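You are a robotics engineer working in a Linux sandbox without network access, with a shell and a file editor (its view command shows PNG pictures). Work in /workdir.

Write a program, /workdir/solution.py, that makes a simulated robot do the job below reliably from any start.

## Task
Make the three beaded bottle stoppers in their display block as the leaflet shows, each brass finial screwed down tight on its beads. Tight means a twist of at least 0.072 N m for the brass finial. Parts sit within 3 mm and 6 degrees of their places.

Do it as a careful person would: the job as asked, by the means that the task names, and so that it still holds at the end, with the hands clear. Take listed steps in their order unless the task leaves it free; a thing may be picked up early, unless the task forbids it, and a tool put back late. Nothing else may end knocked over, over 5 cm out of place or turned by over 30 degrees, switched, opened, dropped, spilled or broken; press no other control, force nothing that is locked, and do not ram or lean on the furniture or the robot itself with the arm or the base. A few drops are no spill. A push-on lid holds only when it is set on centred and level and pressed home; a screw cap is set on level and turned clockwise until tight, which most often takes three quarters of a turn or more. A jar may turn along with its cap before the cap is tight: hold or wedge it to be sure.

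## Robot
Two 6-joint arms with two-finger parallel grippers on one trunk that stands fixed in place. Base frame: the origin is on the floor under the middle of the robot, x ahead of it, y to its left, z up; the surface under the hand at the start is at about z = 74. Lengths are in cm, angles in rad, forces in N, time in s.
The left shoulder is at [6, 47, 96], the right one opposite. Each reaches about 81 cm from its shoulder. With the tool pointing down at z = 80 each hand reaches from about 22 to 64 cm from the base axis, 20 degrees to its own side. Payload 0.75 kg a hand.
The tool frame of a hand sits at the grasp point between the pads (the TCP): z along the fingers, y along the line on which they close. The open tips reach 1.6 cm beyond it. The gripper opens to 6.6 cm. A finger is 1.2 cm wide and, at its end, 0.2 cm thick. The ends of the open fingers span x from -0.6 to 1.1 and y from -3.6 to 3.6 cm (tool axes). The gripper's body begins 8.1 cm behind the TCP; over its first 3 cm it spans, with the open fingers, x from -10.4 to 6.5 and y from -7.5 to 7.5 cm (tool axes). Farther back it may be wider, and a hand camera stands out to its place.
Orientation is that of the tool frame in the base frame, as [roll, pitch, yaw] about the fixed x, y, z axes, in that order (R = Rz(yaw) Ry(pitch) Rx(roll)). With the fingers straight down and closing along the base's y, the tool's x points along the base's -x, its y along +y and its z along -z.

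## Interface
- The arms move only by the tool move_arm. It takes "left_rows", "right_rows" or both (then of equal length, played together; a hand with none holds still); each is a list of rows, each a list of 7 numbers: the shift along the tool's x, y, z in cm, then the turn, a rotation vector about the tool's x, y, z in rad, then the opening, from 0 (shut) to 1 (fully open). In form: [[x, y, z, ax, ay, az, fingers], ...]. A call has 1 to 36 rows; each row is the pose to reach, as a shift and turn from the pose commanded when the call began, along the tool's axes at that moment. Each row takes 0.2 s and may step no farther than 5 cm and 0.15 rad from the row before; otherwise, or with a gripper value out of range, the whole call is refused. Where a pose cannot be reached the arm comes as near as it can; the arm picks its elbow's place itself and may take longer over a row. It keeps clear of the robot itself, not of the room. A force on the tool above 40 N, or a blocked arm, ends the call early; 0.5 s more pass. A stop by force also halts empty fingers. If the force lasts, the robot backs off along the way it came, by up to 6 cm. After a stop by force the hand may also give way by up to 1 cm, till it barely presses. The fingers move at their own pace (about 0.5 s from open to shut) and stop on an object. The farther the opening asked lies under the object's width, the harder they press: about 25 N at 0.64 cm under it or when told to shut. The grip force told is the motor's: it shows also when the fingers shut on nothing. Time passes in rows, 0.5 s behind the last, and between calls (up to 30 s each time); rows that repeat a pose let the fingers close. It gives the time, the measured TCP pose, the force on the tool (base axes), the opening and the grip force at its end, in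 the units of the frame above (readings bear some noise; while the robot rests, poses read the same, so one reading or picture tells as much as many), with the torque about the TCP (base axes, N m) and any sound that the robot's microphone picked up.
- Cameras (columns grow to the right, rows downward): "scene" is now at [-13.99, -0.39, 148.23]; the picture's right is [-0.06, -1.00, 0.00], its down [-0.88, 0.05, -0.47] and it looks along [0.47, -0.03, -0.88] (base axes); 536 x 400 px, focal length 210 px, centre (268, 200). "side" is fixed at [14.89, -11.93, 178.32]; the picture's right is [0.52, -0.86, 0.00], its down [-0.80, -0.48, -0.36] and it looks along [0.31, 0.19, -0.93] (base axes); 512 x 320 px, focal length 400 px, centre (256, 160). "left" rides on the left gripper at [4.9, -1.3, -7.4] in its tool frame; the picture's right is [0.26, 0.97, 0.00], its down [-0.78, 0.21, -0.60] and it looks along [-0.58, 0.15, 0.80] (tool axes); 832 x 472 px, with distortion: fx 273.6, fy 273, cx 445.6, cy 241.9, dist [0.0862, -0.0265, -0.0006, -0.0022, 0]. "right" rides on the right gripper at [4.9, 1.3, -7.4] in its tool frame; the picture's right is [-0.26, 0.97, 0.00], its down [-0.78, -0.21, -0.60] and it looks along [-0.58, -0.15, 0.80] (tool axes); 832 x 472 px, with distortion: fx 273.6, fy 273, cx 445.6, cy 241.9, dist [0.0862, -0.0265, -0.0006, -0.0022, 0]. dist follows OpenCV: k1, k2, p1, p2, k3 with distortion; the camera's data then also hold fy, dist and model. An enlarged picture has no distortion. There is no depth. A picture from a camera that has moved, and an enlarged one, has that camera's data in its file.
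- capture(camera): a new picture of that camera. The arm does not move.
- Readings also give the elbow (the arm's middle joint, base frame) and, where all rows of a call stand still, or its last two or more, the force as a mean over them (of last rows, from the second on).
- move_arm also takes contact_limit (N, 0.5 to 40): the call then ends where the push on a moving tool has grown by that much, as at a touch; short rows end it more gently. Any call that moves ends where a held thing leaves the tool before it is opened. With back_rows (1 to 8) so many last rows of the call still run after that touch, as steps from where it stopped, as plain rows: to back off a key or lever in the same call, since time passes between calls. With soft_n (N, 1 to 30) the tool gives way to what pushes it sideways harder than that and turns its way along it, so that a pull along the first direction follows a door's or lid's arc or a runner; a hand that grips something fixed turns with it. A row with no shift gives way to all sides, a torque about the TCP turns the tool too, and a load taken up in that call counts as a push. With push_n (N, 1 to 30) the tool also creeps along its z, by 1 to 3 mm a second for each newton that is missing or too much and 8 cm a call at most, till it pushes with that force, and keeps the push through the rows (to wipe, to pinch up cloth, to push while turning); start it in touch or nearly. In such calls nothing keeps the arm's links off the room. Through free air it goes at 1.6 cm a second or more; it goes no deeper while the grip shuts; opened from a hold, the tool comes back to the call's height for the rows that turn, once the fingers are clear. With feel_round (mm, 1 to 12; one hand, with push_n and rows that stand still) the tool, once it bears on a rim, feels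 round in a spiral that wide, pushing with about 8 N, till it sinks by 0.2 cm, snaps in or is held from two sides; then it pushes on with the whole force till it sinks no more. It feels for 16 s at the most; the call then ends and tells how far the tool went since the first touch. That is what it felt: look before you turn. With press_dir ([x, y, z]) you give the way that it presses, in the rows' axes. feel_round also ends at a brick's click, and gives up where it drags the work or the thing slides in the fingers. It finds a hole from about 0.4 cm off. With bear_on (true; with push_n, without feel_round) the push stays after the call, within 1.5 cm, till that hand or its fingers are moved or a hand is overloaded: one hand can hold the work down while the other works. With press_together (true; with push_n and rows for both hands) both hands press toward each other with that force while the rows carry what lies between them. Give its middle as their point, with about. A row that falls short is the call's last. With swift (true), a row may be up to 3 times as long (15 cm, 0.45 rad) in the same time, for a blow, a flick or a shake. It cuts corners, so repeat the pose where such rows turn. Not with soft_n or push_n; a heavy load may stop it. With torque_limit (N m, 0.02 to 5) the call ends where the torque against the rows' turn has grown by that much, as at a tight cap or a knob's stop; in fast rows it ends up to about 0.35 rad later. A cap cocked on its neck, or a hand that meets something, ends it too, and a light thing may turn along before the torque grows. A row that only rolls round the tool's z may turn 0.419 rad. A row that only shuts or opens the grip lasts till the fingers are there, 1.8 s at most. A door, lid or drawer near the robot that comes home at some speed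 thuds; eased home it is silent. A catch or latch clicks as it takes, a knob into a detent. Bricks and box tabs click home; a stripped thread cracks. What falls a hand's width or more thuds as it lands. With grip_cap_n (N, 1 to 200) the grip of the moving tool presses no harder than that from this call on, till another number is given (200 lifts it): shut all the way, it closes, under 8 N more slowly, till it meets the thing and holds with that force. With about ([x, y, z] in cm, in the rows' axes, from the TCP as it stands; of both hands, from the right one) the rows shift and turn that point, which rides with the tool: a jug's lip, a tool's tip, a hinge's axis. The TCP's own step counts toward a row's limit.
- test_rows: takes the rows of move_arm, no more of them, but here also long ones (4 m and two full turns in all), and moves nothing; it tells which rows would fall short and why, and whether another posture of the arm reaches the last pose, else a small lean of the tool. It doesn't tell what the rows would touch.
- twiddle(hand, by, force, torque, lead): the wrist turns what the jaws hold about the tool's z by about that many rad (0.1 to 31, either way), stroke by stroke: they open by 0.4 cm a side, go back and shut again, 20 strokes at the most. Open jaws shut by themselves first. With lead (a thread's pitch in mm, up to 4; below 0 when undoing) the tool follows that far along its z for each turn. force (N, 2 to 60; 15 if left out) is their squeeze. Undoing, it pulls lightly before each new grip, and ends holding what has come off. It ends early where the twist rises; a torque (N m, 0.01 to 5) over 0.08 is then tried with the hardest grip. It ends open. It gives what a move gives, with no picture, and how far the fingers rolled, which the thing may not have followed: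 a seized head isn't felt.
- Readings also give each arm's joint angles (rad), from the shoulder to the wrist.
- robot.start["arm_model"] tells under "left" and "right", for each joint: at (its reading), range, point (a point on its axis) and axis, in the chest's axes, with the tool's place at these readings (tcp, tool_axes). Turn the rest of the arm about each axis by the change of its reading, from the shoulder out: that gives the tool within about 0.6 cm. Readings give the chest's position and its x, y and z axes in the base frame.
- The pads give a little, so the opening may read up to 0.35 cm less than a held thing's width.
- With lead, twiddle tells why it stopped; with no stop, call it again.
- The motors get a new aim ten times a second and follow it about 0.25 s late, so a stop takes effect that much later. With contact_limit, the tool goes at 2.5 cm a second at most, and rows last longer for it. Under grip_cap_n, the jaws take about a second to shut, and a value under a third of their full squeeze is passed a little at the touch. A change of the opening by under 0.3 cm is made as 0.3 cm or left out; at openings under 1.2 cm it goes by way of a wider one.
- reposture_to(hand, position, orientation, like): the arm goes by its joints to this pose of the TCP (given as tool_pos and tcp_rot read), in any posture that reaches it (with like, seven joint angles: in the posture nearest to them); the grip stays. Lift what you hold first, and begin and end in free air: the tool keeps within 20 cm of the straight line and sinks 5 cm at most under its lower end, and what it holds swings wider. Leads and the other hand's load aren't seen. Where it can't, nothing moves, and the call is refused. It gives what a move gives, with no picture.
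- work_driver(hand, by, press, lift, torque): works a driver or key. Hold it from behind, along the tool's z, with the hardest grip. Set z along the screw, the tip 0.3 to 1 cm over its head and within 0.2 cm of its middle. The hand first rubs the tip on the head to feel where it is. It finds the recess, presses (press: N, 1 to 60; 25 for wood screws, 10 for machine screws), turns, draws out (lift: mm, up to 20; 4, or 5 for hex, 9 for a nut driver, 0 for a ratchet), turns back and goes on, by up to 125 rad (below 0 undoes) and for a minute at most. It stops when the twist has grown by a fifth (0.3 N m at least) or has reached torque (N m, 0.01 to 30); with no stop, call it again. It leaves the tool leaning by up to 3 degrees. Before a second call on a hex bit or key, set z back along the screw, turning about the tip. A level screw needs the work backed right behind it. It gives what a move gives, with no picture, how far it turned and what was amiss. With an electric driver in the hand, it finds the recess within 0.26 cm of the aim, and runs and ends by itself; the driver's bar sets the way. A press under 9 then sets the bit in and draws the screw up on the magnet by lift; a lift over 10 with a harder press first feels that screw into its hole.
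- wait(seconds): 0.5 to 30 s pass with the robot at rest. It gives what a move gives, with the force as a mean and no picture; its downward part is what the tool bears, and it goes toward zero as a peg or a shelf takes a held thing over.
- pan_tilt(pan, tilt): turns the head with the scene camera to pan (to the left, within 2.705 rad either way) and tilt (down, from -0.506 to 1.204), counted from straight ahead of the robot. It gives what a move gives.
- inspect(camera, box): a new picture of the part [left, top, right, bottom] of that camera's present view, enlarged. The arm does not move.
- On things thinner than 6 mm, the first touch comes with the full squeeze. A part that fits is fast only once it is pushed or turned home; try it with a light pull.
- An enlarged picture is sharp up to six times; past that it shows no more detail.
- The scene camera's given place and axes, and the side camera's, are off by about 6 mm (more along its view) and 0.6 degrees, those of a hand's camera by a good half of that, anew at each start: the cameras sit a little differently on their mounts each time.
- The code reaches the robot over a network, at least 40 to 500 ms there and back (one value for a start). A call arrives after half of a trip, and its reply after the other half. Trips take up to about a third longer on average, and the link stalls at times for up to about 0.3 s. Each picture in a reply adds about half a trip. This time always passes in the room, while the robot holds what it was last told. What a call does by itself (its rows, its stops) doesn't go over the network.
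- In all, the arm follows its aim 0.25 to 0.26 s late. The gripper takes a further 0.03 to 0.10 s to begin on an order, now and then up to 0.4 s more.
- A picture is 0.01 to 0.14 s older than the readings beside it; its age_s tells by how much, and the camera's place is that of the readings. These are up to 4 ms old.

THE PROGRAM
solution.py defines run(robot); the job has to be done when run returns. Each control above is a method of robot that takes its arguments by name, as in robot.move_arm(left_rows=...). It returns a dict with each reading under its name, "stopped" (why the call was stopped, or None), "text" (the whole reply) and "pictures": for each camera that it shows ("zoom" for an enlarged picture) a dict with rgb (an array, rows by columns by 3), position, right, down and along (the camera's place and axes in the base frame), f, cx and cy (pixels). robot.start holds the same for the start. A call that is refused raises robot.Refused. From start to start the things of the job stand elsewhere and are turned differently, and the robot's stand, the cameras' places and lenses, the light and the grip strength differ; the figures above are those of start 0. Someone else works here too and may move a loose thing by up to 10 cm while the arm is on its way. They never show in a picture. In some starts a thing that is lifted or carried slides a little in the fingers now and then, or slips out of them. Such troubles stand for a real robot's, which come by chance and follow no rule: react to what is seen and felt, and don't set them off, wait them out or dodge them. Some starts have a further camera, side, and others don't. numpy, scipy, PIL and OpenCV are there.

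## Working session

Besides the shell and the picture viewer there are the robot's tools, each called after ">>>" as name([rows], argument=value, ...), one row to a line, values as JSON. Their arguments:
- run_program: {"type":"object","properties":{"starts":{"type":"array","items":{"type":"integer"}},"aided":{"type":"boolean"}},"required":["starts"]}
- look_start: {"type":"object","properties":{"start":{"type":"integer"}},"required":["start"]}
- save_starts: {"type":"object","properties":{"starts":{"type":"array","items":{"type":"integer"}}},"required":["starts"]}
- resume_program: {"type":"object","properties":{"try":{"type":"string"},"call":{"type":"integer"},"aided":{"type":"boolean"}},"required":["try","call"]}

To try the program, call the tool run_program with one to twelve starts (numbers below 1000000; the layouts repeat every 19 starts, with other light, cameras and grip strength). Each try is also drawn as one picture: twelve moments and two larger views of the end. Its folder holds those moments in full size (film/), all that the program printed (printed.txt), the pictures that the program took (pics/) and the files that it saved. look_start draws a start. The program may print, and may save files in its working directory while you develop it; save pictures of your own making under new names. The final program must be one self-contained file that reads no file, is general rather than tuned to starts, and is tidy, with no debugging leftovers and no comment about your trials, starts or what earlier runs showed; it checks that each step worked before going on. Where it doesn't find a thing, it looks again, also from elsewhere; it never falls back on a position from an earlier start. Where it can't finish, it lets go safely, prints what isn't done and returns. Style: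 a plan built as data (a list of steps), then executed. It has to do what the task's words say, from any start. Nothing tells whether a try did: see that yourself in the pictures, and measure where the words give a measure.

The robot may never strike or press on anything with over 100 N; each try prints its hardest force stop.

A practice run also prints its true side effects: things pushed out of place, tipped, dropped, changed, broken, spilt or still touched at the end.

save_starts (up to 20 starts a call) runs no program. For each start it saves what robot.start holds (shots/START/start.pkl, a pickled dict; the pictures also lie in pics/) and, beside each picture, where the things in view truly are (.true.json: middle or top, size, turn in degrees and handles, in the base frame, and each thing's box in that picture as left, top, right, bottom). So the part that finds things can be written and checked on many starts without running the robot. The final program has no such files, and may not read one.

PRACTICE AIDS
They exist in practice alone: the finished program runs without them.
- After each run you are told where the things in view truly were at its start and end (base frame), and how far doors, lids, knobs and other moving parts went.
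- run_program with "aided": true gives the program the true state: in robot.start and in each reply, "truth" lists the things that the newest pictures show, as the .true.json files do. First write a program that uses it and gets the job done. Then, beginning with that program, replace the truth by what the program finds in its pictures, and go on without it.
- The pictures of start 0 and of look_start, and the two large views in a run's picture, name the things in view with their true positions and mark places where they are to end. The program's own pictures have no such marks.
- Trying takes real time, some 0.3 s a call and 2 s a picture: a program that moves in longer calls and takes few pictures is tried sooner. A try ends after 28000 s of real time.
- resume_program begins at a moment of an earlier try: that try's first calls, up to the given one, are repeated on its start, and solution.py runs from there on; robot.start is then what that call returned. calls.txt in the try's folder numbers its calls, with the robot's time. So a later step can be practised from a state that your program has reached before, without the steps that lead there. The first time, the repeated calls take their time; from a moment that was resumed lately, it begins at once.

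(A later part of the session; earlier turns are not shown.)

```bash
cd /workdir/src; cat a_base.py c_shapes.py
```

```text
"""Assemble three beaded bottle stoppers in their display block.

Lengths are in cm, angles in rad and forces in N, all in the robot's base frame.
"""
import heapq
import itertools
from contextlib import suppress
from dataclasses import dataclass, field

import cv2
import numpy as np
from scipy.optimize import linear_sum_assignment
from scipy.spatial import ConvexHull
from scipy.spatial.transform import Rotation

HANDS = ("left", "right")
EX, EY, UP = np.eye(3)
DEG = np.pi / 180
FULL_OPEN = 6.6
TABLE_HEIGHT = 74.0


class Trouble(Exception):
    """A step did not go as planned."""


class Astray(Trouble):
    """The block, or what stands in it, is not where it was."""


# ------------------------------------------------------------------ geometry

def norm(v):
    return np.sqrt(np.square(v).sum(-1))


def unit(v):
    return np.asarray(v, float) / np.maximum(norm(v), 1e-12)[..., None]


def spin(vector):
    """Rotation matrix of a rotation vector."""
    return cv2.Rodrigues(np.asarray(vector, float))[0]


def spin_of(matrix):
    """Rotation vector of a rotation matrix."""
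    return Rotation.from_matrix(matrix).as_rotvec()


def about(axis, angles):
    """Rotation matrices about the base axis with that index."""
    i, j = (axis + 1) % 3, (axis + 2) % 3
    matrix = np.zeros(np.shape(angles) + (3, 3))
    matrix[..., axis, axis] = 1
    matrix[..., i, i] = matrix[..., j, j] = np.cos(angles)
    matrix[..., j, i] = np.sin(angles)
    matrix[..., i, j] = -np.sin(angles)
    return matrix


def angle_between(a, b):
    return np.arccos(np.clip(unit(a) @ unit(b), -1, 1))


def swing(a, b):
    """Shortest rotation that takes direction a to direction b."""
    return spin(unit(np.cross(a, b)) * angle_between(a, b))


def wrap(angle, period=2 * np.pi):
    return (angle + period / 2) % period - period / 2


def level(heading):
    return np.array([np.cos(heading), np.sin(heading), 0.0])


def heading_of(v):
    return np.arctan2(v[1], v[0])


def aim(heading, lean):
    """Tool axes with level jaws, the fingers leaning from straight down toward a heading."""
    return about(2, heading) @ about(1, np.pi - lean)


@dataclass
class Pose:
    p: np.ndarray
    R: np.ndarray = field(default_factory=lambda: np.eye(3))

    def __matmul__(self, other):
        return Pose(self.p + self.R @ other.p, self.R @ other.R)

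    @property
    def axis(self):
        return self.R[..., 2]

    def inverse(self):
        return Pose(-self.R.T @ self.p, self.R.T)

    def place(self, points):
        return np.asarray(points, float) @ self.R.T + self.p

    def local(self, points):
        return (np.asarray(points, float) - self.p) @ self.R

    def shifted(self, by):
        return Pose(self.p + by, self.R)

    def raised(self, height):
        return self.shifted(UP * height)

    def nudged(self, gap):
        """Turned on the spot and shifted, by a turn and a shift in base axes."""
        return Pose(self.p + gap[3:], spin(gap[:3]) @ self.R)

    def gap_to(self, other):
        return np.r_[spin_of(other.R @ self.R.T), other.p - self.p]

    def toward(self, other, share):
        return self.nudged(share * self.gap_to(other))


# ---------------------------------------------------------------- kinematics

class Kinematics:
    """One arm: shoulder, elbow and a roll-bend-roll wrist, and how far it lies from its readings."""

    JOINTS = [0, 1, 3, 4, 5, 6]
    # Spread of the error terms: joint zeros, sag of four joints, camera turn and shift.
    ERROR_SPREAD = np.r_[[1.5 * DEG] * 3, [3 * DEG] * 3, [0.5 * DEG] * 4, [0.4 * DEG] * 3, [0.3] * 3]

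    def __init__(self, model, chest):
        points = np.array(model["point"])[self.JOINTS] + chest
        mirror = np.sign(model["axis"][0][2])
        self.signs = np.array([mirror, 1, 1, mirror, 1, mirror])
        self.limits = np.sort(np.array(model["range"])[self.JOINTS] * self.signs[:, None])
        yaw, pitch = self.joints_of(model["at"])[:2]
        self.shoulder = points[1]
        self.upper = (points[2] - points[1]) @ about(2, yaw) @ about(1, pitch) * [1, 0, 1]
        self.fore, self.hand = norm(points[4] - points[2]), norm(np.array(model["tcp"]) + chest - points[4])
        self.reach = norm(self.upper) + self.fore
        self.errors = np.zeros(len(self.ERROR_SPREAD))

    def joints_of(self, reading):
        return np.array(reading)[self.JOINTS] * self.signs

    def links(self, q):
        """Elbow, wrist and tool pose at one set of joint angles or at many."""
        q = np.asarray(q)
        heading = about(2, q[..., 0])
        forearm = heading @ about(1, q[..., 1] + q[..., 2])
        axes = forearm @ about(2, q[..., 3]) @ about(1, q[..., 4]) @ about(2, q[..., 5])
        elbow = self.shoulder + heading @ about(1, q[..., 1]) @ self.upper
        wrist = elbow + self.fore * forearm[..., 2]
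        return elbow, wrist, Pose(wrist + self.hand * axes[..., 2], axes)

    def tool(self, q):
        return self.links(q)[2]

    def spare(self, pose):
        """How much farther the wrist could stretch than this pose needs."""
        return self.reach - norm(pose.p - self.hand * pose.axis - self.shoulder)

    def solutions(self, pose, margin=0.12):
        """The elbow-up joint angles that reach a pose, with the wrist bent either way."""
        wrist = pose.p - self.hand * pose.axis - self.shoulder
        span, upper = norm(wrist), norm(self.upper)
        if not 10 < span < self.reach:
            return []
        slope = np.arctan2(norm(wrist[:2]), wrist[2])
        rise = np.arccos((upper ** 2 + span ** 2 - self.fore ** 2) / (2 * upper * span))
        drop = np.arccos((self.fore ** 2 + span ** 2 - upper ** 2) / (2 * self.fore * span))
        yaw, pitch = heading_of(wrist), slope - rise - np.arctan2(self.upper[0], self.upper[2])
        rest = (about(2, yaw) @ about(1, slope + drop)).T @ pose.R
        roll, twist = np.arctan2(rest[1, 2], rest[0, 2]), np.arctan2(rest[2, 1], -rest[2, 0])
        bend = np.arccos(np.clip(rest[2, 2], -1, 1))
        wrists = [(roll, bend, twist), (wrap(roll + np.pi), -bend, wrap(twist + np.pi))]
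        found = [np.array([yaw, pitch, slope + drop - pitch, *angles]) for angles in wrists]
        lower, upper = self.limits.T + self.errors[:6] + margin * np.outer([1, -1], [1, 0.25, 1, 1, 1, 1])
        return [q for q in found if np.all((lower < q) & (q < upper))]

    def solve(self, pose, near, margin=0.12):
        """The solution nearest to the given angles, or None out of reach."""
        return min(self.solutions(pose, margin), key=lambda q: norm(q - near), default=None)

    def loads(self, q):
        """Gravity's torque on shoulder, elbow, forearm roll and wrist bend, in units of a usual load."""
        elbow, wrist, tool = self.links(q)
        upper, fore, hand = elbow - self.shoulder, wrist - elbow, 8 * tool.axis
        across = about(2, q[0])[:, 1]
        bend_axis = spin(unit(fore) * q[3]) @ across
        levers = np.array([2.5 * upper + 1.5 * fore + hand, 1.5 * fore + hand, hand, hand])
        axes = np.array([across, across, unit(fore), bend_axis])
        return (axes[:, 1] * levers[:, 0] - axes[:, 0] * levers[:, 1]) / [70, 40, 8, 8]

    def bend(self, q, errors=None):
        """How far the true joint angles lie from these readings."""
        errors = self.errors if errors is None else errors
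        return errors[:6] + np.r_[0, errors[6:10] * self.loads(q), 0]

    def reading_for(self, q):
        return q - self.bend(q - self.errors[:6])

    def true_camera(self, q, told, errors=None):
        errors = self.errors if errors is None else errors
        mount = Pose(errors[13:16], spin(errors[10:13])) @ self.tool(q).inverse() @ told
        return self.tool(q + self.bend(q, errors)) @ mount

    def lead(self, q, motion):
        """How far an aim must lie from the joints, against their sag and friction, to move them that way."""
        shoulder, elbow = self.loads(q)[:2]
        sag = np.array([0, -0.5 - 14 * shoulder, -1 - 7 * elbow, 0, 0, 0])
        friction = np.array([1.5, 1 + 9.5 * abs(shoulder), 6.5 + 1.5 * abs(elbow), 3, 3, 3])
        return 1e-3 * (sag + friction * np.clip(motion / [0.001, 0.0015, 0.002, 0.003, 0.003, 0.003], -1, 1))


# ------------------------------------------------------------------- cameras

class View:
    """A picture with the camera that took it."""

    def __init__(self, picture, camera):
        self.camera, self.joints, self.fingers = camera, None, []
        self.rgb = np.ascontiguousarray(picture["rgb"], np.uint8)
        axes = np.array([picture["right"], picture["down"], picture["along"]], float).T
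        self.told = self.pose = Pose(np.array(picture["position"], float), spin(spin_of(axes)))
        self.focal = np.array([picture["f"], picture.get("fy", picture["f"])], float)
        self.centre = np.array([picture["cx"], picture["cy"]], float) - 0.5
        self.lens = np.array(picture.get("dist", np.zeros(5)), float)
        self.size = np.array(self.rgb.shape[1::-1])

    @property
    def screens(self):
        """The fingers that ride in front of the camera."""
        return [(shape, self.pose @ pose) for shape, pose in self.fingers]

    def project(self, points):
        local = self.pose.local(points)
        flat = local[..., :2] / np.maximum(local[..., 2:], 1e-3)
        if self.lens.any():
            k1, k2, p1, p2, _ = self.lens
            x, y = flat[..., 0], flat[..., 1]
            r2 = np.minimum(x * x + y * y, 3.2)
            gain = 1 + k1 * r2 + k2 * r2 * r2
            flat = np.stack([x * gain + 2 * p1 * x * y + p2 * (r2 + 2 * x * x),
                             y * gain + 2 * p2 * x * y + p1 * (r2 + 2 * y * y)], -1)
        return flat * self.focal + self.centre

    def flat(self, pixels):
        """Pixels as points on the plane one unit ahead of the camera."""
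        flat = (np.asarray(pixels, float).reshape(-1, 2) - self.centre) / self.focal
        if self.lens.any():
            flat = cv2.undistortPointsIter(flat[:, None], np.eye(3), self.lens, None, None, (3, 30, 1e-9))[:, 0]
        return flat

    def shows(self, points, margin=0):
        pixels = self.project(points)
        ahead = self.pose.local(points)[..., 2] > 1
        return ahead & np.all((pixels >= margin) & (pixels < self.size - 1 - margin), axis=-1)

    def scale_at(self, point):
        """Pixels per cm at that point."""
        return self.focal[0] / self.pose.local(point)[..., 2]


def meet(origins, rays):
    """The point nearest to all the rays."""
    across = np.eye(3) - rays[:, :, None] * rays[:, None, :]
    return np.linalg.solve(across.sum(0) + 1e-9 * np.eye(3), np.einsum("nij,nj->i", across, origins))


# -------------------------------------------------------------------- shapes

def lathe(profile, sides=32):
    """Corners of a body turned about z from a list of (radius, height)."""
    return np.array([radius * level(turn) + height * UP
                     for radius, height in profile for turn in np.arange(sides) * 2 * np.pi / sides])


def arc(radius, middle, first, last, steps):
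    """Profile of a ball between two latitudes."""
    return [(radius * np.cos(a), middle + radius * np.sin(a)) for a in np.linspace(first, last, steps)]


def corners_of(*spans):
    return np.array(list(itertools.product(*spans)), float)


def circle(radius, centre, facing=None):
    """Edge samples of a circle on a face, or round a wall when no facing is given."""
    return np.array([[centre + radius * out, np.cross(UP, out) * radius * np.pi / 16] + 2 * [
        out if facing is None else facing] for out in lathe([(1, 0)])])


class Body:
    """A convex body: the planes of its faces, and edge samples as (point, run, normal, other normal)."""

    def __init__(self, corners, pitch=0.16):
        hull, edges = ConvexHull(corners), []
        for face, neighbours in enumerate(hull.neighbors):
            for k, other in enumerate(neighbours):
                normals = hull.equations[[face, other], :3]
                if other > face and normals[0] @ normals[1] < 0.9999:
                    start, end = corners[np.delete(hull.simplices[face], k)]
                    count = int(np.ceil(norm(end - start) / pitch))
                    run = (end - start) / count
                    edges += [[start + run * (n + 0.5), run, *normals] for n in range(count)]
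        self.corners, self.edges = corners, np.array(edges)
        self.planes = np.unique(hull.equations.round(4), axis=0)
        self.middle, self.half = (corners.max(0) + corners.min(0)) / 2, np.ptp(corners, axis=0) / 2
        self.radius = norm(corners - self.middle).max()
        widest = norm((corners - self.middle)[:, :2]).max()
        self.rounding = widest if widest < 1.2 * self.half[:2].min() else 0

    def hides(self, eye, points, swell):
        """Which of the points lie behind the body, once that is grown by the swell."""
        rays = points - eye
        near = norm(np.cross(unit(rays), self.middle - eye)) < self.radius + swell
        rates = rays[near] @ self.planes[:, :3].T
        times = (swell - self.planes @ np.r_[eye, 1]) / np.where(rates == 0, 1e-9, rates)
        near[near] = np.where(rates < 0, times, 0).max(1, initial=0) < np.where(rates < 0, 1, times).min(1, initial=1)
        return near


class Shape:
    """A thing made of convex bodies, with the lines that show on it.

    A part also has the attitudes in which it rests, the height of its seat over the block, and its grip:
    the width, the height on the part, and how far beyond the TCP that height is held.
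    """

    def __init__(self, name, bodies, lines=(), padding=0.2, attitudes=(), seat=0.0, width=0.0, hold=0.0, depth=0.95,
                 reversible=True):
        self.name, self.bodies, self.padding, self.attitudes, self.seat = name, bodies, padding, attitudes, seat
        self.width, self.hold, self.depth, self.reversible = width, hold, depth, reversible
        self.edges = np.concatenate([body.edges for body in bodies] + list(lines))
        fold = np.sum(self.edges[:, 2] * self.edges[:, 3], axis=1)
        self.sharp = (fold < np.cos(32 * DEG)) | (fold > 0.99999)
        self.corners = np.concatenate([body.corners for body in bodies])
        self.bottom, self.top = self.corners[:, 2].min(), self.corners[:, 2].max()
        self.radius = norm(self.corners).max()
        self.balls = np.array([(0, 0, body.middle[2] + z * max(body.half[2] - body.half[0], 0), body.half[0])
                               for body in bodies for z in (-1, 0, 1)])

    def standing(self, place, axes, ground):
        """The pose in which it rests on the ground with those axes."""
        return Pose(np.r_[place[:2], ground - (self.corners @ axes[2]).min()], axes)


def bore(radius):
    return [circle(radius, 0.9 * end * UP, end * UP) for end in (-1, 1)]


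def rounded_box(half, radius):
    corner = np.unique(abs(lathe(arc(radius, 0, 0, np.pi / 2, 4), 12)).round(6), axis=0)
    return np.concatenate([(corner + half - radius) * signs for signs in corners_of(*[(-1, 1)] * 3)])


def leaning(tilt, step, whole=360):
    """Axes whose z is tilted by so many degrees, toward headings a step apart."""
    return [about(2, heading * DEG) @ about(1, tilt * DEG) for heading in range(0, whole, step)]


CUBE = Shape("cube", [Body(rounded_box(np.array([0.925, 0.925, 0.895]), 0.1))], bore(0.29),
             attitudes=leaning(0, 15, 90) + leaning(90, 15, 180), seat=2.3, width=1.85)
ROUND = Shape("round", [Body(lathe(arc(1.146, 0, -0.9, 0.9, 9)))], bore(0.345),
              attitudes=leaning(0, 360) + leaning(55, 24) + leaning(75, 24) + leaning(90, 20, 180), seat=4.1, width=2.3)
BARREL = Shape("barrel", [Body(lathe([(0.755, 0.9 * end), (0.865, 0.785 * end), (0.865, 0.54 * end), (0.81, 0.45 * end)]))
                          for end in (-1, 1)] + [Body(lathe([(0.81, -0.45), (0.865, -0.36), (0.865, 0.36), (0.81, 0.45)]))],
               bore(0.34), attitudes=leaning(0, 360) + leaning(90, 18, 180), seat=5.9, width=1.73)
FINIAL = Shape("finial", [Body(lathe([(0.81, -0.85), (0.81, 0.15)] + [(r, 0.15 + 0.77 * z) for r, z in arc(0.795, 0, 0.2, 1.45, 6)]))],
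               [circle(0.81, 0.15 * UP)], attitudes=leaning(0, 360) + leaning(90, 18) + leaning(180, 360), seat=7.65, width=1.6, depth=1.08, reversible=False)
STEM = Shape("stem", [Body(lathe([(1.5, -1.9), (1.5, -0.7)], 6)), Body(lathe([(0.19, -0.7), (0.19, 5.33)], 16)),
                      Body(lathe([(0.55, -5.34), (0.81, -4.94), (0.88, -1.9)]))]
             + [Body(lathe([(0.94, z - 0.14), (0.94, z + 0.14)])) for z in (-3.0, -3.7, -4.4)],
             attitudes=leaning(88, 12), seat=2.1, width=3.0, hold=-1.35, depth=0.7, reversible=False)
COLLAR, ROD = Shape("collar", STEM.bodies[:1]), Shape("rod", STEM.bodies[1:2])
HOLES = np.outer([7, 0, -7], EY)
BLOCK = Shape("block", [Body(corners_of((-3.16, 3.16), (-10.98, 10.98), (-3.55, 0)), 0.4),
                        Body(corners_of((-3.95, 3.95), (-11.5, 11.5), (-4.2, -3.55)), 0.4)],
              [circle(1.025, hole, UP) for hole in HOLES])
BOARD = Shape("board", [Body(corners_of((-16, 16), (-40, 40), (-1.2, -0.2)), 1.0),
                        Body(corners_of((-15.6, 15.6), (-39.6, 39.6), (-0.2, 0)), 1.0)], padding=0)
TABLE = Shape("table", [Body(corners_of((-45, 45), (-150, 150), (-9, 0)), 99)], padding=0)
LEAFLET = Shape("leaflet", [Body(corners_of((0, 0.2), (-21, 21), (0.25, 30.25)), 1.0)], padding=0.4)
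REST = Shape("rest", [Body(corners_of((0, 1.3), (-1.2, 1.2), (-4.6, 3.2)), 9)], padding=0)
FINGERS = [Shape("finger", [
    Body(np.r_[corners_of((-0.3, 0.7), (0, 0.2 * side), (1.6,)), corners_of((-2.8, 2.0), (0, 2.7 * side), (-4.8,))], 9),
    Body(np.r_[corners_of((0, 2.75), (0, 2.9 * side), (-6, -4.2)), corners_of((-2, 2.3), (0, 2.9 * side), (-8,))], 9)])
    for side in (-1, 1)]


def fingers_of(tool, opening):
    return [(finger, tool @ Pose(EY * side * opening / 2)) for finger, side in zip(FINGERS, (-1, 1))]


def hidden(points, camera, things, swell):
    """Which of the points any of the things hides from a camera at that pose."""
    behind = np.zeros(len(points), bool)
    for shape, pose in things:
        eye, local = pose.local(camera.p), pose.local(points)
        for body in shape.bodies:
            behind |= body.hides(eye, local, swell)
    return behind


def outline(things, view, screens=(), count=120):
    """Evenly spread samples of the things' edges that show: points, pixels and normals in the picture."""
    edges = []
    for shape, pose in things:
        ahead = np.einsum("nsj,nj->ns", shape.edges[:, 2:], unit(pose.local(view.pose.p) - shape.edges[:, 0]))
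        rim = ahead.prod(1) < 0
        edge = shape.edges[rim | (shape.sharp & (ahead.min(1) > 0.1))]
        edges.append(np.stack([pose.place(edge[:, 0]), edge[:, 1] @ pose.R.T], 1))
    points, runs = np.concatenate(edges).transpose(1, 0, 2)
    runs = view.project(points + runs / 2) - view.project(points - runs / 2)
    lengths = np.cumsum(norm(runs) * view.shows(points, 3))
    picks = np.searchsorted(lengths, (np.arange(count) + 0.5) / count * lengths[-1])
    picks = picks[view.shows(points[picks], 3)]
    picks = picks[~hidden(points[picks], view.pose, things, -0.02)]
    picks = picks[~hidden(points[picks], view.pose, screens, 0.08)]
    return points[picks], view.project(points[picks]), unit(runs[picks, ::-1] * [1, -1])
```

```bash
cd /workdir/src; cat d_fit.py e_room.py
```

```text
# ------------------------------------------------------------- model fitting

BEARINGS = 8


def spread(turn, shift, axes=np.eye(3)):
    """How far a pose may be off: turns about and shifts along those axes, one column for each."""
    return np.kron(np.eye(2), axes) * np.r_[np.ones(3) * turn, np.ones(3) * shift]


def moved(pivot, step):
    """The motion that turns about the pivot and shifts it."""
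    return Pose(pivot).nudged(step) @ Pose(-pivot)


def flow(view, points, pivot, modes):
    """How the points' pixels move with each mode."""
    motion = np.cross(modes[:3].T[:, None], points - pivot) + modes[3:].T[:, None]
    return (view.project(points + 0.01 * motion) - view.project(points)) * 100


class Patch:
    """The edges in a part of a picture, at a scale where the given length spans about a pixel."""

    def __init__(self, view, centre, radius, grain, screens):
        self.view, scale = view, view.scale_at(centre)
        self.screens = [thing for thing in view.screens + screens if hidden(centre[None], view.pose, [thing], radius)[0]]
        self.zoom = min(1.5, 1 / (grain * scale))
        self.corner = np.clip(view.project(centre) - 1.5 * radius * scale, 0, view.size - 8).astype(int)
        end = np.clip(view.project(centre) + 1.5 * radius * scale, self.corner + 8, view.size).astype(int)
        image = np.sqrt(view.rgb[self.corner[1]:end[1], self.corner[0]:end[0]] + np.float32(10))
        image = cv2.resize(image, None, fx=self.zoom, fy=self.zoom,
                           interpolation=cv2.INTER_AREA if self.zoom < 1 else cv2.INTER_CUBIC)
        image = cv2.GaussianBlur(image, (0, 0), 0.6 * max(1, self.zoom))
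        self.slopes = np.concatenate([cv2.Scharr(image, -1, *way, scale=1 / 32) for way in ((1, 0), (0, 1))], axis=2)
        self.faint = 0.05 + 1.5 * np.percentile(norm(self.slopes), 25)
        self.maps = {}

    def local(self, pixels):
        return (pixels - self.corner + 0.5) * self.zoom - 0.5

    def crests(self, pixels, normals, reach):
        """Along each normal: offsets, and the strength of the edges that cross it there."""
        offsets = np.arange(-reach - 1, reach + 1.1, 0.5)
        spots = (self.local(pixels)[:, None] + offsets[:, None] * normals[:, None]).astype(np.float32)
        slopes = np.stack([cv2.remap(np.ascontiguousarray(half), spots, None, cv2.INTER_LINEAR)
                           for half in np.split(self.slopes, 2, axis=2)], -1)
        across = norm(np.einsum("nscj,nj->nsc", slopes, normals))
        along = norm(np.einsum("nscj,nj->nsc", slopes, normals[:, ::-1] * [1, -1]))
        before, here, after = across[:, :-2], across[:, 1:-1], across[:, 2:]
        crest = (here > before) & (here >= after)
        fine = np.where(crest, (after - before) / np.maximum(4 * here - 2 * before - 2 * after, 1e-6), 0)
        strength = np.maximum(here - along[:, 1:-1], 0) ** 2 * crest
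        return offsets[1:-1] + 0.5 * fine, strength / (strength + self.faint ** 2)

    def nearness(self, reach):
        """For each bearing of a normal: how near each pixel lies to a strong edge of that bearing."""
        if reach not in self.maps:
            rows, columns = np.indices(self.slopes.shape[:2], np.float32)
            maps = []
            for bearing in np.arange(BEARINGS) * np.pi / BEARINGS:
                c, s = np.float32([np.cos(bearing), np.sin(bearing)])
                across = norm(c * self.slopes[..., :3] + s * self.slopes[..., 3:])
                along = norm(s * self.slopes[..., :3] - c * self.slopes[..., 3:])
                beside = [cv2.remap(across, columns + way * c, rows + way * s, cv2.INTER_LINEAR) for way in (-1, 1)]
                strength = np.maximum(across - 1.5 * along, 0) ** 2 * (across >= np.maximum(*beside))
                strength /= strength + np.float32(2 * self.faint) ** 2
                grown = cv2.dilate(strength, cv2.getStructuringElement(cv2.MORPH_ELLIPSE, (2 * reach + 1,) * 2))
                maps.append(cv2.GaussianBlur(grown, (0, 0), 0.7 * reach))
            self.maps[reach] = np.array(maps)
        return self.maps[reach]


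@dataclass
class Fit:
    motion: Pose
    score: float


def search(things, pivot, modes, patches, rounds=((2, 1200), (2, 400), (1, 400), (1, 300))):
    """A random search over the modes for the state in which the things' outlines meet most edges."""
    random, count = np.random.default_rng(0), modes.shape[1]
    state, root = np.zeros(count), 1.2 * np.eye(count)
    for reach, tries in rounds:
        motion, steps = moved(pivot, modes @ state), random.normal(size=(tries, count)) @ root
        steps[0] = 0
        scores, total = np.zeros(tries), 1
        for patch in patches:
            points, pixels, normals = outline([(shape, motion @ pose) for shape, pose in things], patch.view, patch.screens, 60)
            flows = flow(patch.view, points, motion.place(pivot), modes) * patch.zoom
            maps = patch.nearness(reach)
            spots = np.rint(patch.local(pixels) + np.tensordot(steps, flows, 1)).astype(int)
            spots = np.clip(spots, 0, np.array(maps.shape[:0:-1]) - 1)
            bearings = np.rint(heading_of(normals.T) / np.pi * BEARINGS).astype(int) % BEARINGS
            scores += maps[bearings, spots[..., 1], spots[..., 0]].sum(1)
            total += len(points)
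        best = np.argsort(0.004 * norm(state + steps) ** 2 - scores / total)[:16]
        scatter = steps[best] - steps[best[0]]
        state, root = state + steps[best[0]], np.linalg.cholesky(scatter.T @ scatter / 24 + 1e-3 * np.eye(count)).T
    return state, scores[best[0]] / total


def polish(things, pivot, modes, patches, state, reaches):
    """Least squares on the edges next to the outlines. Gives the state and the share of outline that is met."""
    for reach in reaches:
        motion = moved(pivot, modes @ state)
        normal, pull, met, total = np.eye(len(state)), -state, 0.0, 10.0
        for patch in patches:
            points, pixels, normals = outline([(shape, motion @ pose) for shape, pose in things], patch.view, patch.screens)
            if len(points):
                offsets, strength = patch.crests(pixels, normals, np.ceil(2 * reach))
                weights = strength * np.exp(-0.5 * (offsets / reach) ** 2)
                rows, best = np.arange(len(points)), weights.argmax(1)
                weight, miss = weights[rows, best], offsets[rows, best]
                rates = np.einsum("mnj,nj->nm", flow(patch.view, points, motion.place(pivot), modes), normals) * patch.zoom
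                normal += rates.T * weight @ rates / reach ** 2
                pull += rates.T * weight @ miss / reach ** 2
                met, total = met + weight.sum(), total + len(points)
        state = state + np.linalg.solve(normal, pull)
    return state, met / total


class Looker:
    """Fits models to the pictures of one place."""

    def __init__(self, views, centre, radius, screens=(), grains=(0.1, 0.04)):
        self.views = [view for view in views if view.pose.local(centre)[2] > 3]
        self.coarse, self.fine = ([Patch(view, centre, radius, grain, list(screens)) for view in self.views]
                                  for grain in grains)

    def glance(self, shape, pose, slack):
        """Roughly how well the shape fits when it is only shifted."""
        modes = spread(0, slack)[:, 3:5]
        return search([(shape, pose)], pose.p, modes, self.coarse, ((1, 600),))[1]

    def fit(self, things, pivot, modes, seek=True):
        modes = modes[:, norm(modes.T) > 0]
        state = np.zeros(modes.shape[1])
        if seek:
            state, _ = search(things, pivot, modes, self.coarse)
        state, _ = polish(things, pivot, modes, self.coarse, state, (1.5, 1.0))
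        state, score = polish(things, pivot, modes, self.fine, state, (2.0, 1.4, 1.0, 1.0))
        return Fit(moved(pivot, modes @ state), score)


# ---------------------------------------------------------------- collisions

def finger_balls():
    """Balls (x, y, z, radius) that fill the finger on the tool's +y side."""
    balls = []
    for z in (1.48, 1.1, 0.7, 0.2, -0.5, -1.4, -2.5, -3.8, -5.2, -6.8):
        share = min((1.6 - z) / 6.3, 1)
        radius = 0.1 + 1.35 * share
        balls += [(x, radius, z, radius)
                  for x in np.linspace(-0.3 - 2.9 * share + radius, 0.7 + 2.3 * share - radius, 4)]
    return np.array(balls)


FINGER_BALLS = finger_balls()
HAND_BALLS = np.array([(x, y, -9.0, 1.9) for x in (-1.2, 1.2) for y in np.linspace(-6.4, 6.4, 7)]
                      + [(x, y, z, 1.7) for x, z in ((5.2, -8.4), (3.4, -9.6)) for y in (-1.3, 1.3)]
                      + [(x, y, z, 2.5) for x, z in ((-4.5, -12.5), (-7.4, -12.0), (-9.7, -11.9)) for y in (-1.5, 1.5)]
                      + [(0, 0, z, 4.2) for z in (-13, -16.5, -20)])


class Obstacles:
    """Things as prisms with rounded sides, and the balls of an arm that stands by."""

    def __init__(self, things, balls):
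        prisms = [(pose.place(body.middle), pose.R, body.half - [body.rounding, body.rounding, 0], body.rounding,
                   shape.padding) for shape, pose in things for body in shape.bodies]
        prisms += [(ball[:3], np.eye(3), np.zeros(3), 0, ball[3] + 1.5) for ball in balls]
        self.middles, self.axes, self.halves, self.roundings, self.paddings = map(np.array, zip(*prisms))
        self.halves = np.maximum(self.halves, 0)

    def distances(self, points, which=slice(None)):
        over = abs((points - self.middles[which, None]) @ self.axes[which]) - self.halves[which, None]
        beside = (np.hypot(np.maximum(over[..., 0], 0), np.maximum(over[..., 1], 0))
                  + np.minimum(np.maximum(over[..., 0], over[..., 1]), 0) - self.roundings[which, None])
        return (np.hypot(np.maximum(beside, 0), np.maximum(over[..., 2], 0))
                + np.minimum(np.maximum(beside, over[..., 2]), 0) - self.paddings[which, None])

    def gaps(self, balls, enough=2.5):
        """The free room round each of these balls, up to enough."""
        anchors = balls[::12, :3]
        spans = norm(balls[:, None, :3] - anchors)
        near = self.distances(anchors).min(1) < np.max(spans.min(1) + balls[:, 3]) + enough
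        return np.minimum(self.distances(balls[:, :3], near).min(0, initial=np.inf) - balls[:, 3], enough)


# ---------------------------------------------------------------------- arms

class Arm:
    """An arm and its hand, driven in true joint angles."""

    STRIDE = np.array([3.0, 0.11, 0.16])

    def __init__(self, robot, hand, readings):
        self.robot, self.hand, self.readings = robot, hand, readings
        self.side = 1 if hand == "left" else -1
        self.kinematics = Kinematics(robot.start["arm_model"][hand], np.array(robot.start["chest position"]))
        self.lens = View(robot.start["pictures"][hand], hand)
        self.mount = self.told.inverse() @ self.lens.told
        self.aimed, self.target, self.width = self.told, self.joints, FULL_OPEN
        self.trim, self.load = np.zeros(6), None

    def reading(self, name):
        return self.readings[f"{self.hand}_{name}"]

    @property
    def told(self):
        return Pose(np.array(self.reading("tool_pos")), Rotation.from_euler("xyz", self.reading("tcp_rot")).as_matrix())

    @property
    def read_joints(self):
        """The joint readings, made finer by those of the tool."""
        rough = self.kinematics.joints_of(self.reading("joint angles"))
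        fine = self.kinematics.solve(self.told, rough, -1.0)
        return rough if fine is None or norm(fine - rough) > 0.2 else fine

    @property
    def joints(self):
        return self.read_joints + self.kinematics.bend(self.read_joints)

    @property
    def pose(self):
        return self.kinematics.tool(self.joints)

    @property
    def opening(self):
        return self.reading("opening")

    def call(self, name, **arguments):
        try:
            reply = getattr(self.robot, name)(**arguments)
        except self.robot.Refused as refusal:
            raise Trouble(f"{name} was refused: {refusal}") from None
        self.readings.update({key: value for key, value in reply.items() if key != "pictures"})
        return reply

    def balls(self, q, opening, load=None):
        """Balls that hold the arm at these joint angles, with a part (shape, pose in the hand) if given."""
        elbow, wrist, tool = self.kinematics.links(q)
        finger = FINGER_BALLS + [0, opening / 2, 0, 0]
        hand = [finger, finger * [1, -1, 1, 1], HAND_BALLS]
        if load:
            hand.append(np.c_[load[1].place(load[0].balls[:, :3]), load[0].balls[:, 3]])
        hand = np.concatenate(hand)
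        links = np.r_[np.linspace(wrist, elbow, 7)[1:], np.linspace(elbow, self.kinematics.shoulder, 5)[1:]]
        return np.r_[np.c_[tool.place(hand[:, :3]), hand[:, 3]], np.c_[links, np.full(len(links), 4.5)]]

    def solve(self, pose, near=None):
        q = self.kinematics.solve(pose, self.target if near is None else near, 0.0)
        if q is None:
            raise Trouble(f"the {self.hand} hand can't reach {pose.p.round(1)}")
        return q

    def sweep(self, start, end):
        """Joint angles along a straight line in the joints, a row apart."""
        dense = np.linspace(start, end, 25)
        tools = self.kinematics.tool(dense)
        turns = norm(np.diff(tools.R, axis=0).reshape(-1, 9)) / np.sqrt(2)
        steps = np.c_[norm(np.diff(tools.p, axis=0)), turns, abs(np.diff(dense, axis=0)).max(1)]
        rows = np.r_[0, np.cumsum((steps / self.STRIDE).max(1) + 1e-9)]
        marks = np.linspace(0, rows[-1], int(rows[-1]) + 2)[1:]
        return [start + (end - start) * share for share in np.interp(marks, rows, np.linspace(0, 1, 25))]

    def trace(self, poses):
        """Joint angles that follow these poses from the present target on."""
        path = [self.target]
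        for pose in poses:
            q = self.solve(pose, path[-1])
            if abs(q - path[-1]).max() > 1.2:
                raise Trouble(f"the {self.hand} wrist would flip")
            path.append(q)
        return path[1:]

    def follow(self, path, free=True):
        """Play joint angles as rows. In free air, what is left of the way teaches the trim."""
        last, aims = self.read_joints, []
        for q in path:
            q = self.kinematics.reading_for(q)
            aims.append(self.kinematics.tool(q + self.kinematics.lead(q, q - last) + self.trim))
            last = q
        self.play(aims + aims[-1:])
        self.target = path[-1]
        if free and abs(last - self.read_joints).max() < 0.1:
            self.trim = np.clip(self.trim + 0.35 * (last - self.read_joints), -0.04, 0.04)

    def play(self, aims):
        poses = [self.aimed]
        for pose in aims:
            gap = poses[-1].gap_to(pose)
            count = int(max(norm(gap[:3]) / 0.145, norm(gap[3:]) / 4.8)) + 1
            poses += [poses[-1].toward(pose, (n + 1) / count) for n in range(count)]
        for first in range(1, len(poses), 36):
            batch = poses[first:first + 36]
            rows = [np.r_[self.aimed.local(pose.p), spin_of(self.aimed.R.T @ pose.R), self.width / FULL_OPEN].tolist()
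                    for pose in batch]
            stopped = self.call("move_arm", **{f"{self.hand}_rows": rows}, **EXTRA)["stopped"]
            self.aimed = batch[-1]
            if stopped:
                self.aimed, self.target = self.told, self.joints
                raise Trouble(f"the {self.hand} arm stopped: {stopped}")

    def reposture(self, q):
        """Let the robot go to these joint angles by itself, which also sets its aim afresh."""
        reading = self.kinematics.reading_for(q)
        pose, like = self.kinematics.tool(reading), np.insert(reading * self.kinematics.signs, 2, 0)
        stopped = self.call("reposture_to", hand=self.hand, position=pose.p.tolist(), like=like.tolist(),
                            orientation=Rotation.from_matrix(pose.R).as_euler("xyz").tolist())["stopped"]
        self.aimed, self.target = (self.told, self.joints) if stopped else (pose, q)

    def line(self, *stations, pace=1.0, free=True):
        """Go straight through these poses, so many cm a row."""
        poses = [self.kinematics.tool(self.target)]
        for station in stations:
            gap = poses[-1].gap_to(station)
            count = int(max(norm(gap[:3]) / 0.1, norm(gap[3:]) / pace)) + 1
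            poses += [poses[-1].toward(station, (n + 1) / count) for n in range(count)]
        self.follow(self.trace(poses[1:]), free)

    def settle(self, pose, point=np.zeros(3), tries=3):
        """Go on until the readings put that point of the tool where the pose has it, or nearly."""
        for _ in range(tries):
            if norm((self.pose.place(point) - pose.place(point)) * [1, 1, 0.7]) < 0.11:
                return
            self.line(pose)
        if norm(self.pose.place(point) - pose.place(point)) > 0.7:
            raise Trouble(f"the {self.hand} hand does not get to its place")

    def grip(self, width):
        self.width = min(width, FULL_OPEN)
        self.play([self.aimed])

    def camera_at(self, q):
        reading = self.kinematics.reading_for(q)
        return self.kinematics.true_camera(reading, self.kinematics.tool(reading) @ self.mount)

    def look(self, points=None):
        """A picture from the hand's camera, enlarged to the given points."""
        if points is None:
            view = View(self.call("capture", camera=self.hand)["pictures"][self.hand], self.hand)
        else:
            self.lens.pose, size = self.camera_at(self.joints), self.lens.size
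            pixels = self.lens.project(points)
            half = size * np.clip(np.max(np.ptp(pixels, axis=0) / size), 1 / 6, 1) / 2
            middle = np.clip((pixels.min(0) + pixels.max(0)) / 2, half, size - half)
            box = np.rint(np.r_[middle - half, middle + half]).astype(int).tolist()
            view = View(self.call("inspect", camera=self.hand, box=box)["pictures"]["zoom"], self.hand)
        view.joints = self.read_joints
        view.pose = self.kinematics.true_camera(view.joints, view.told)
        view.fingers = fingers_of(view.pose.inverse() @ self.pose, self.opening)
        return view
EXTRA = {}  #DEV
```

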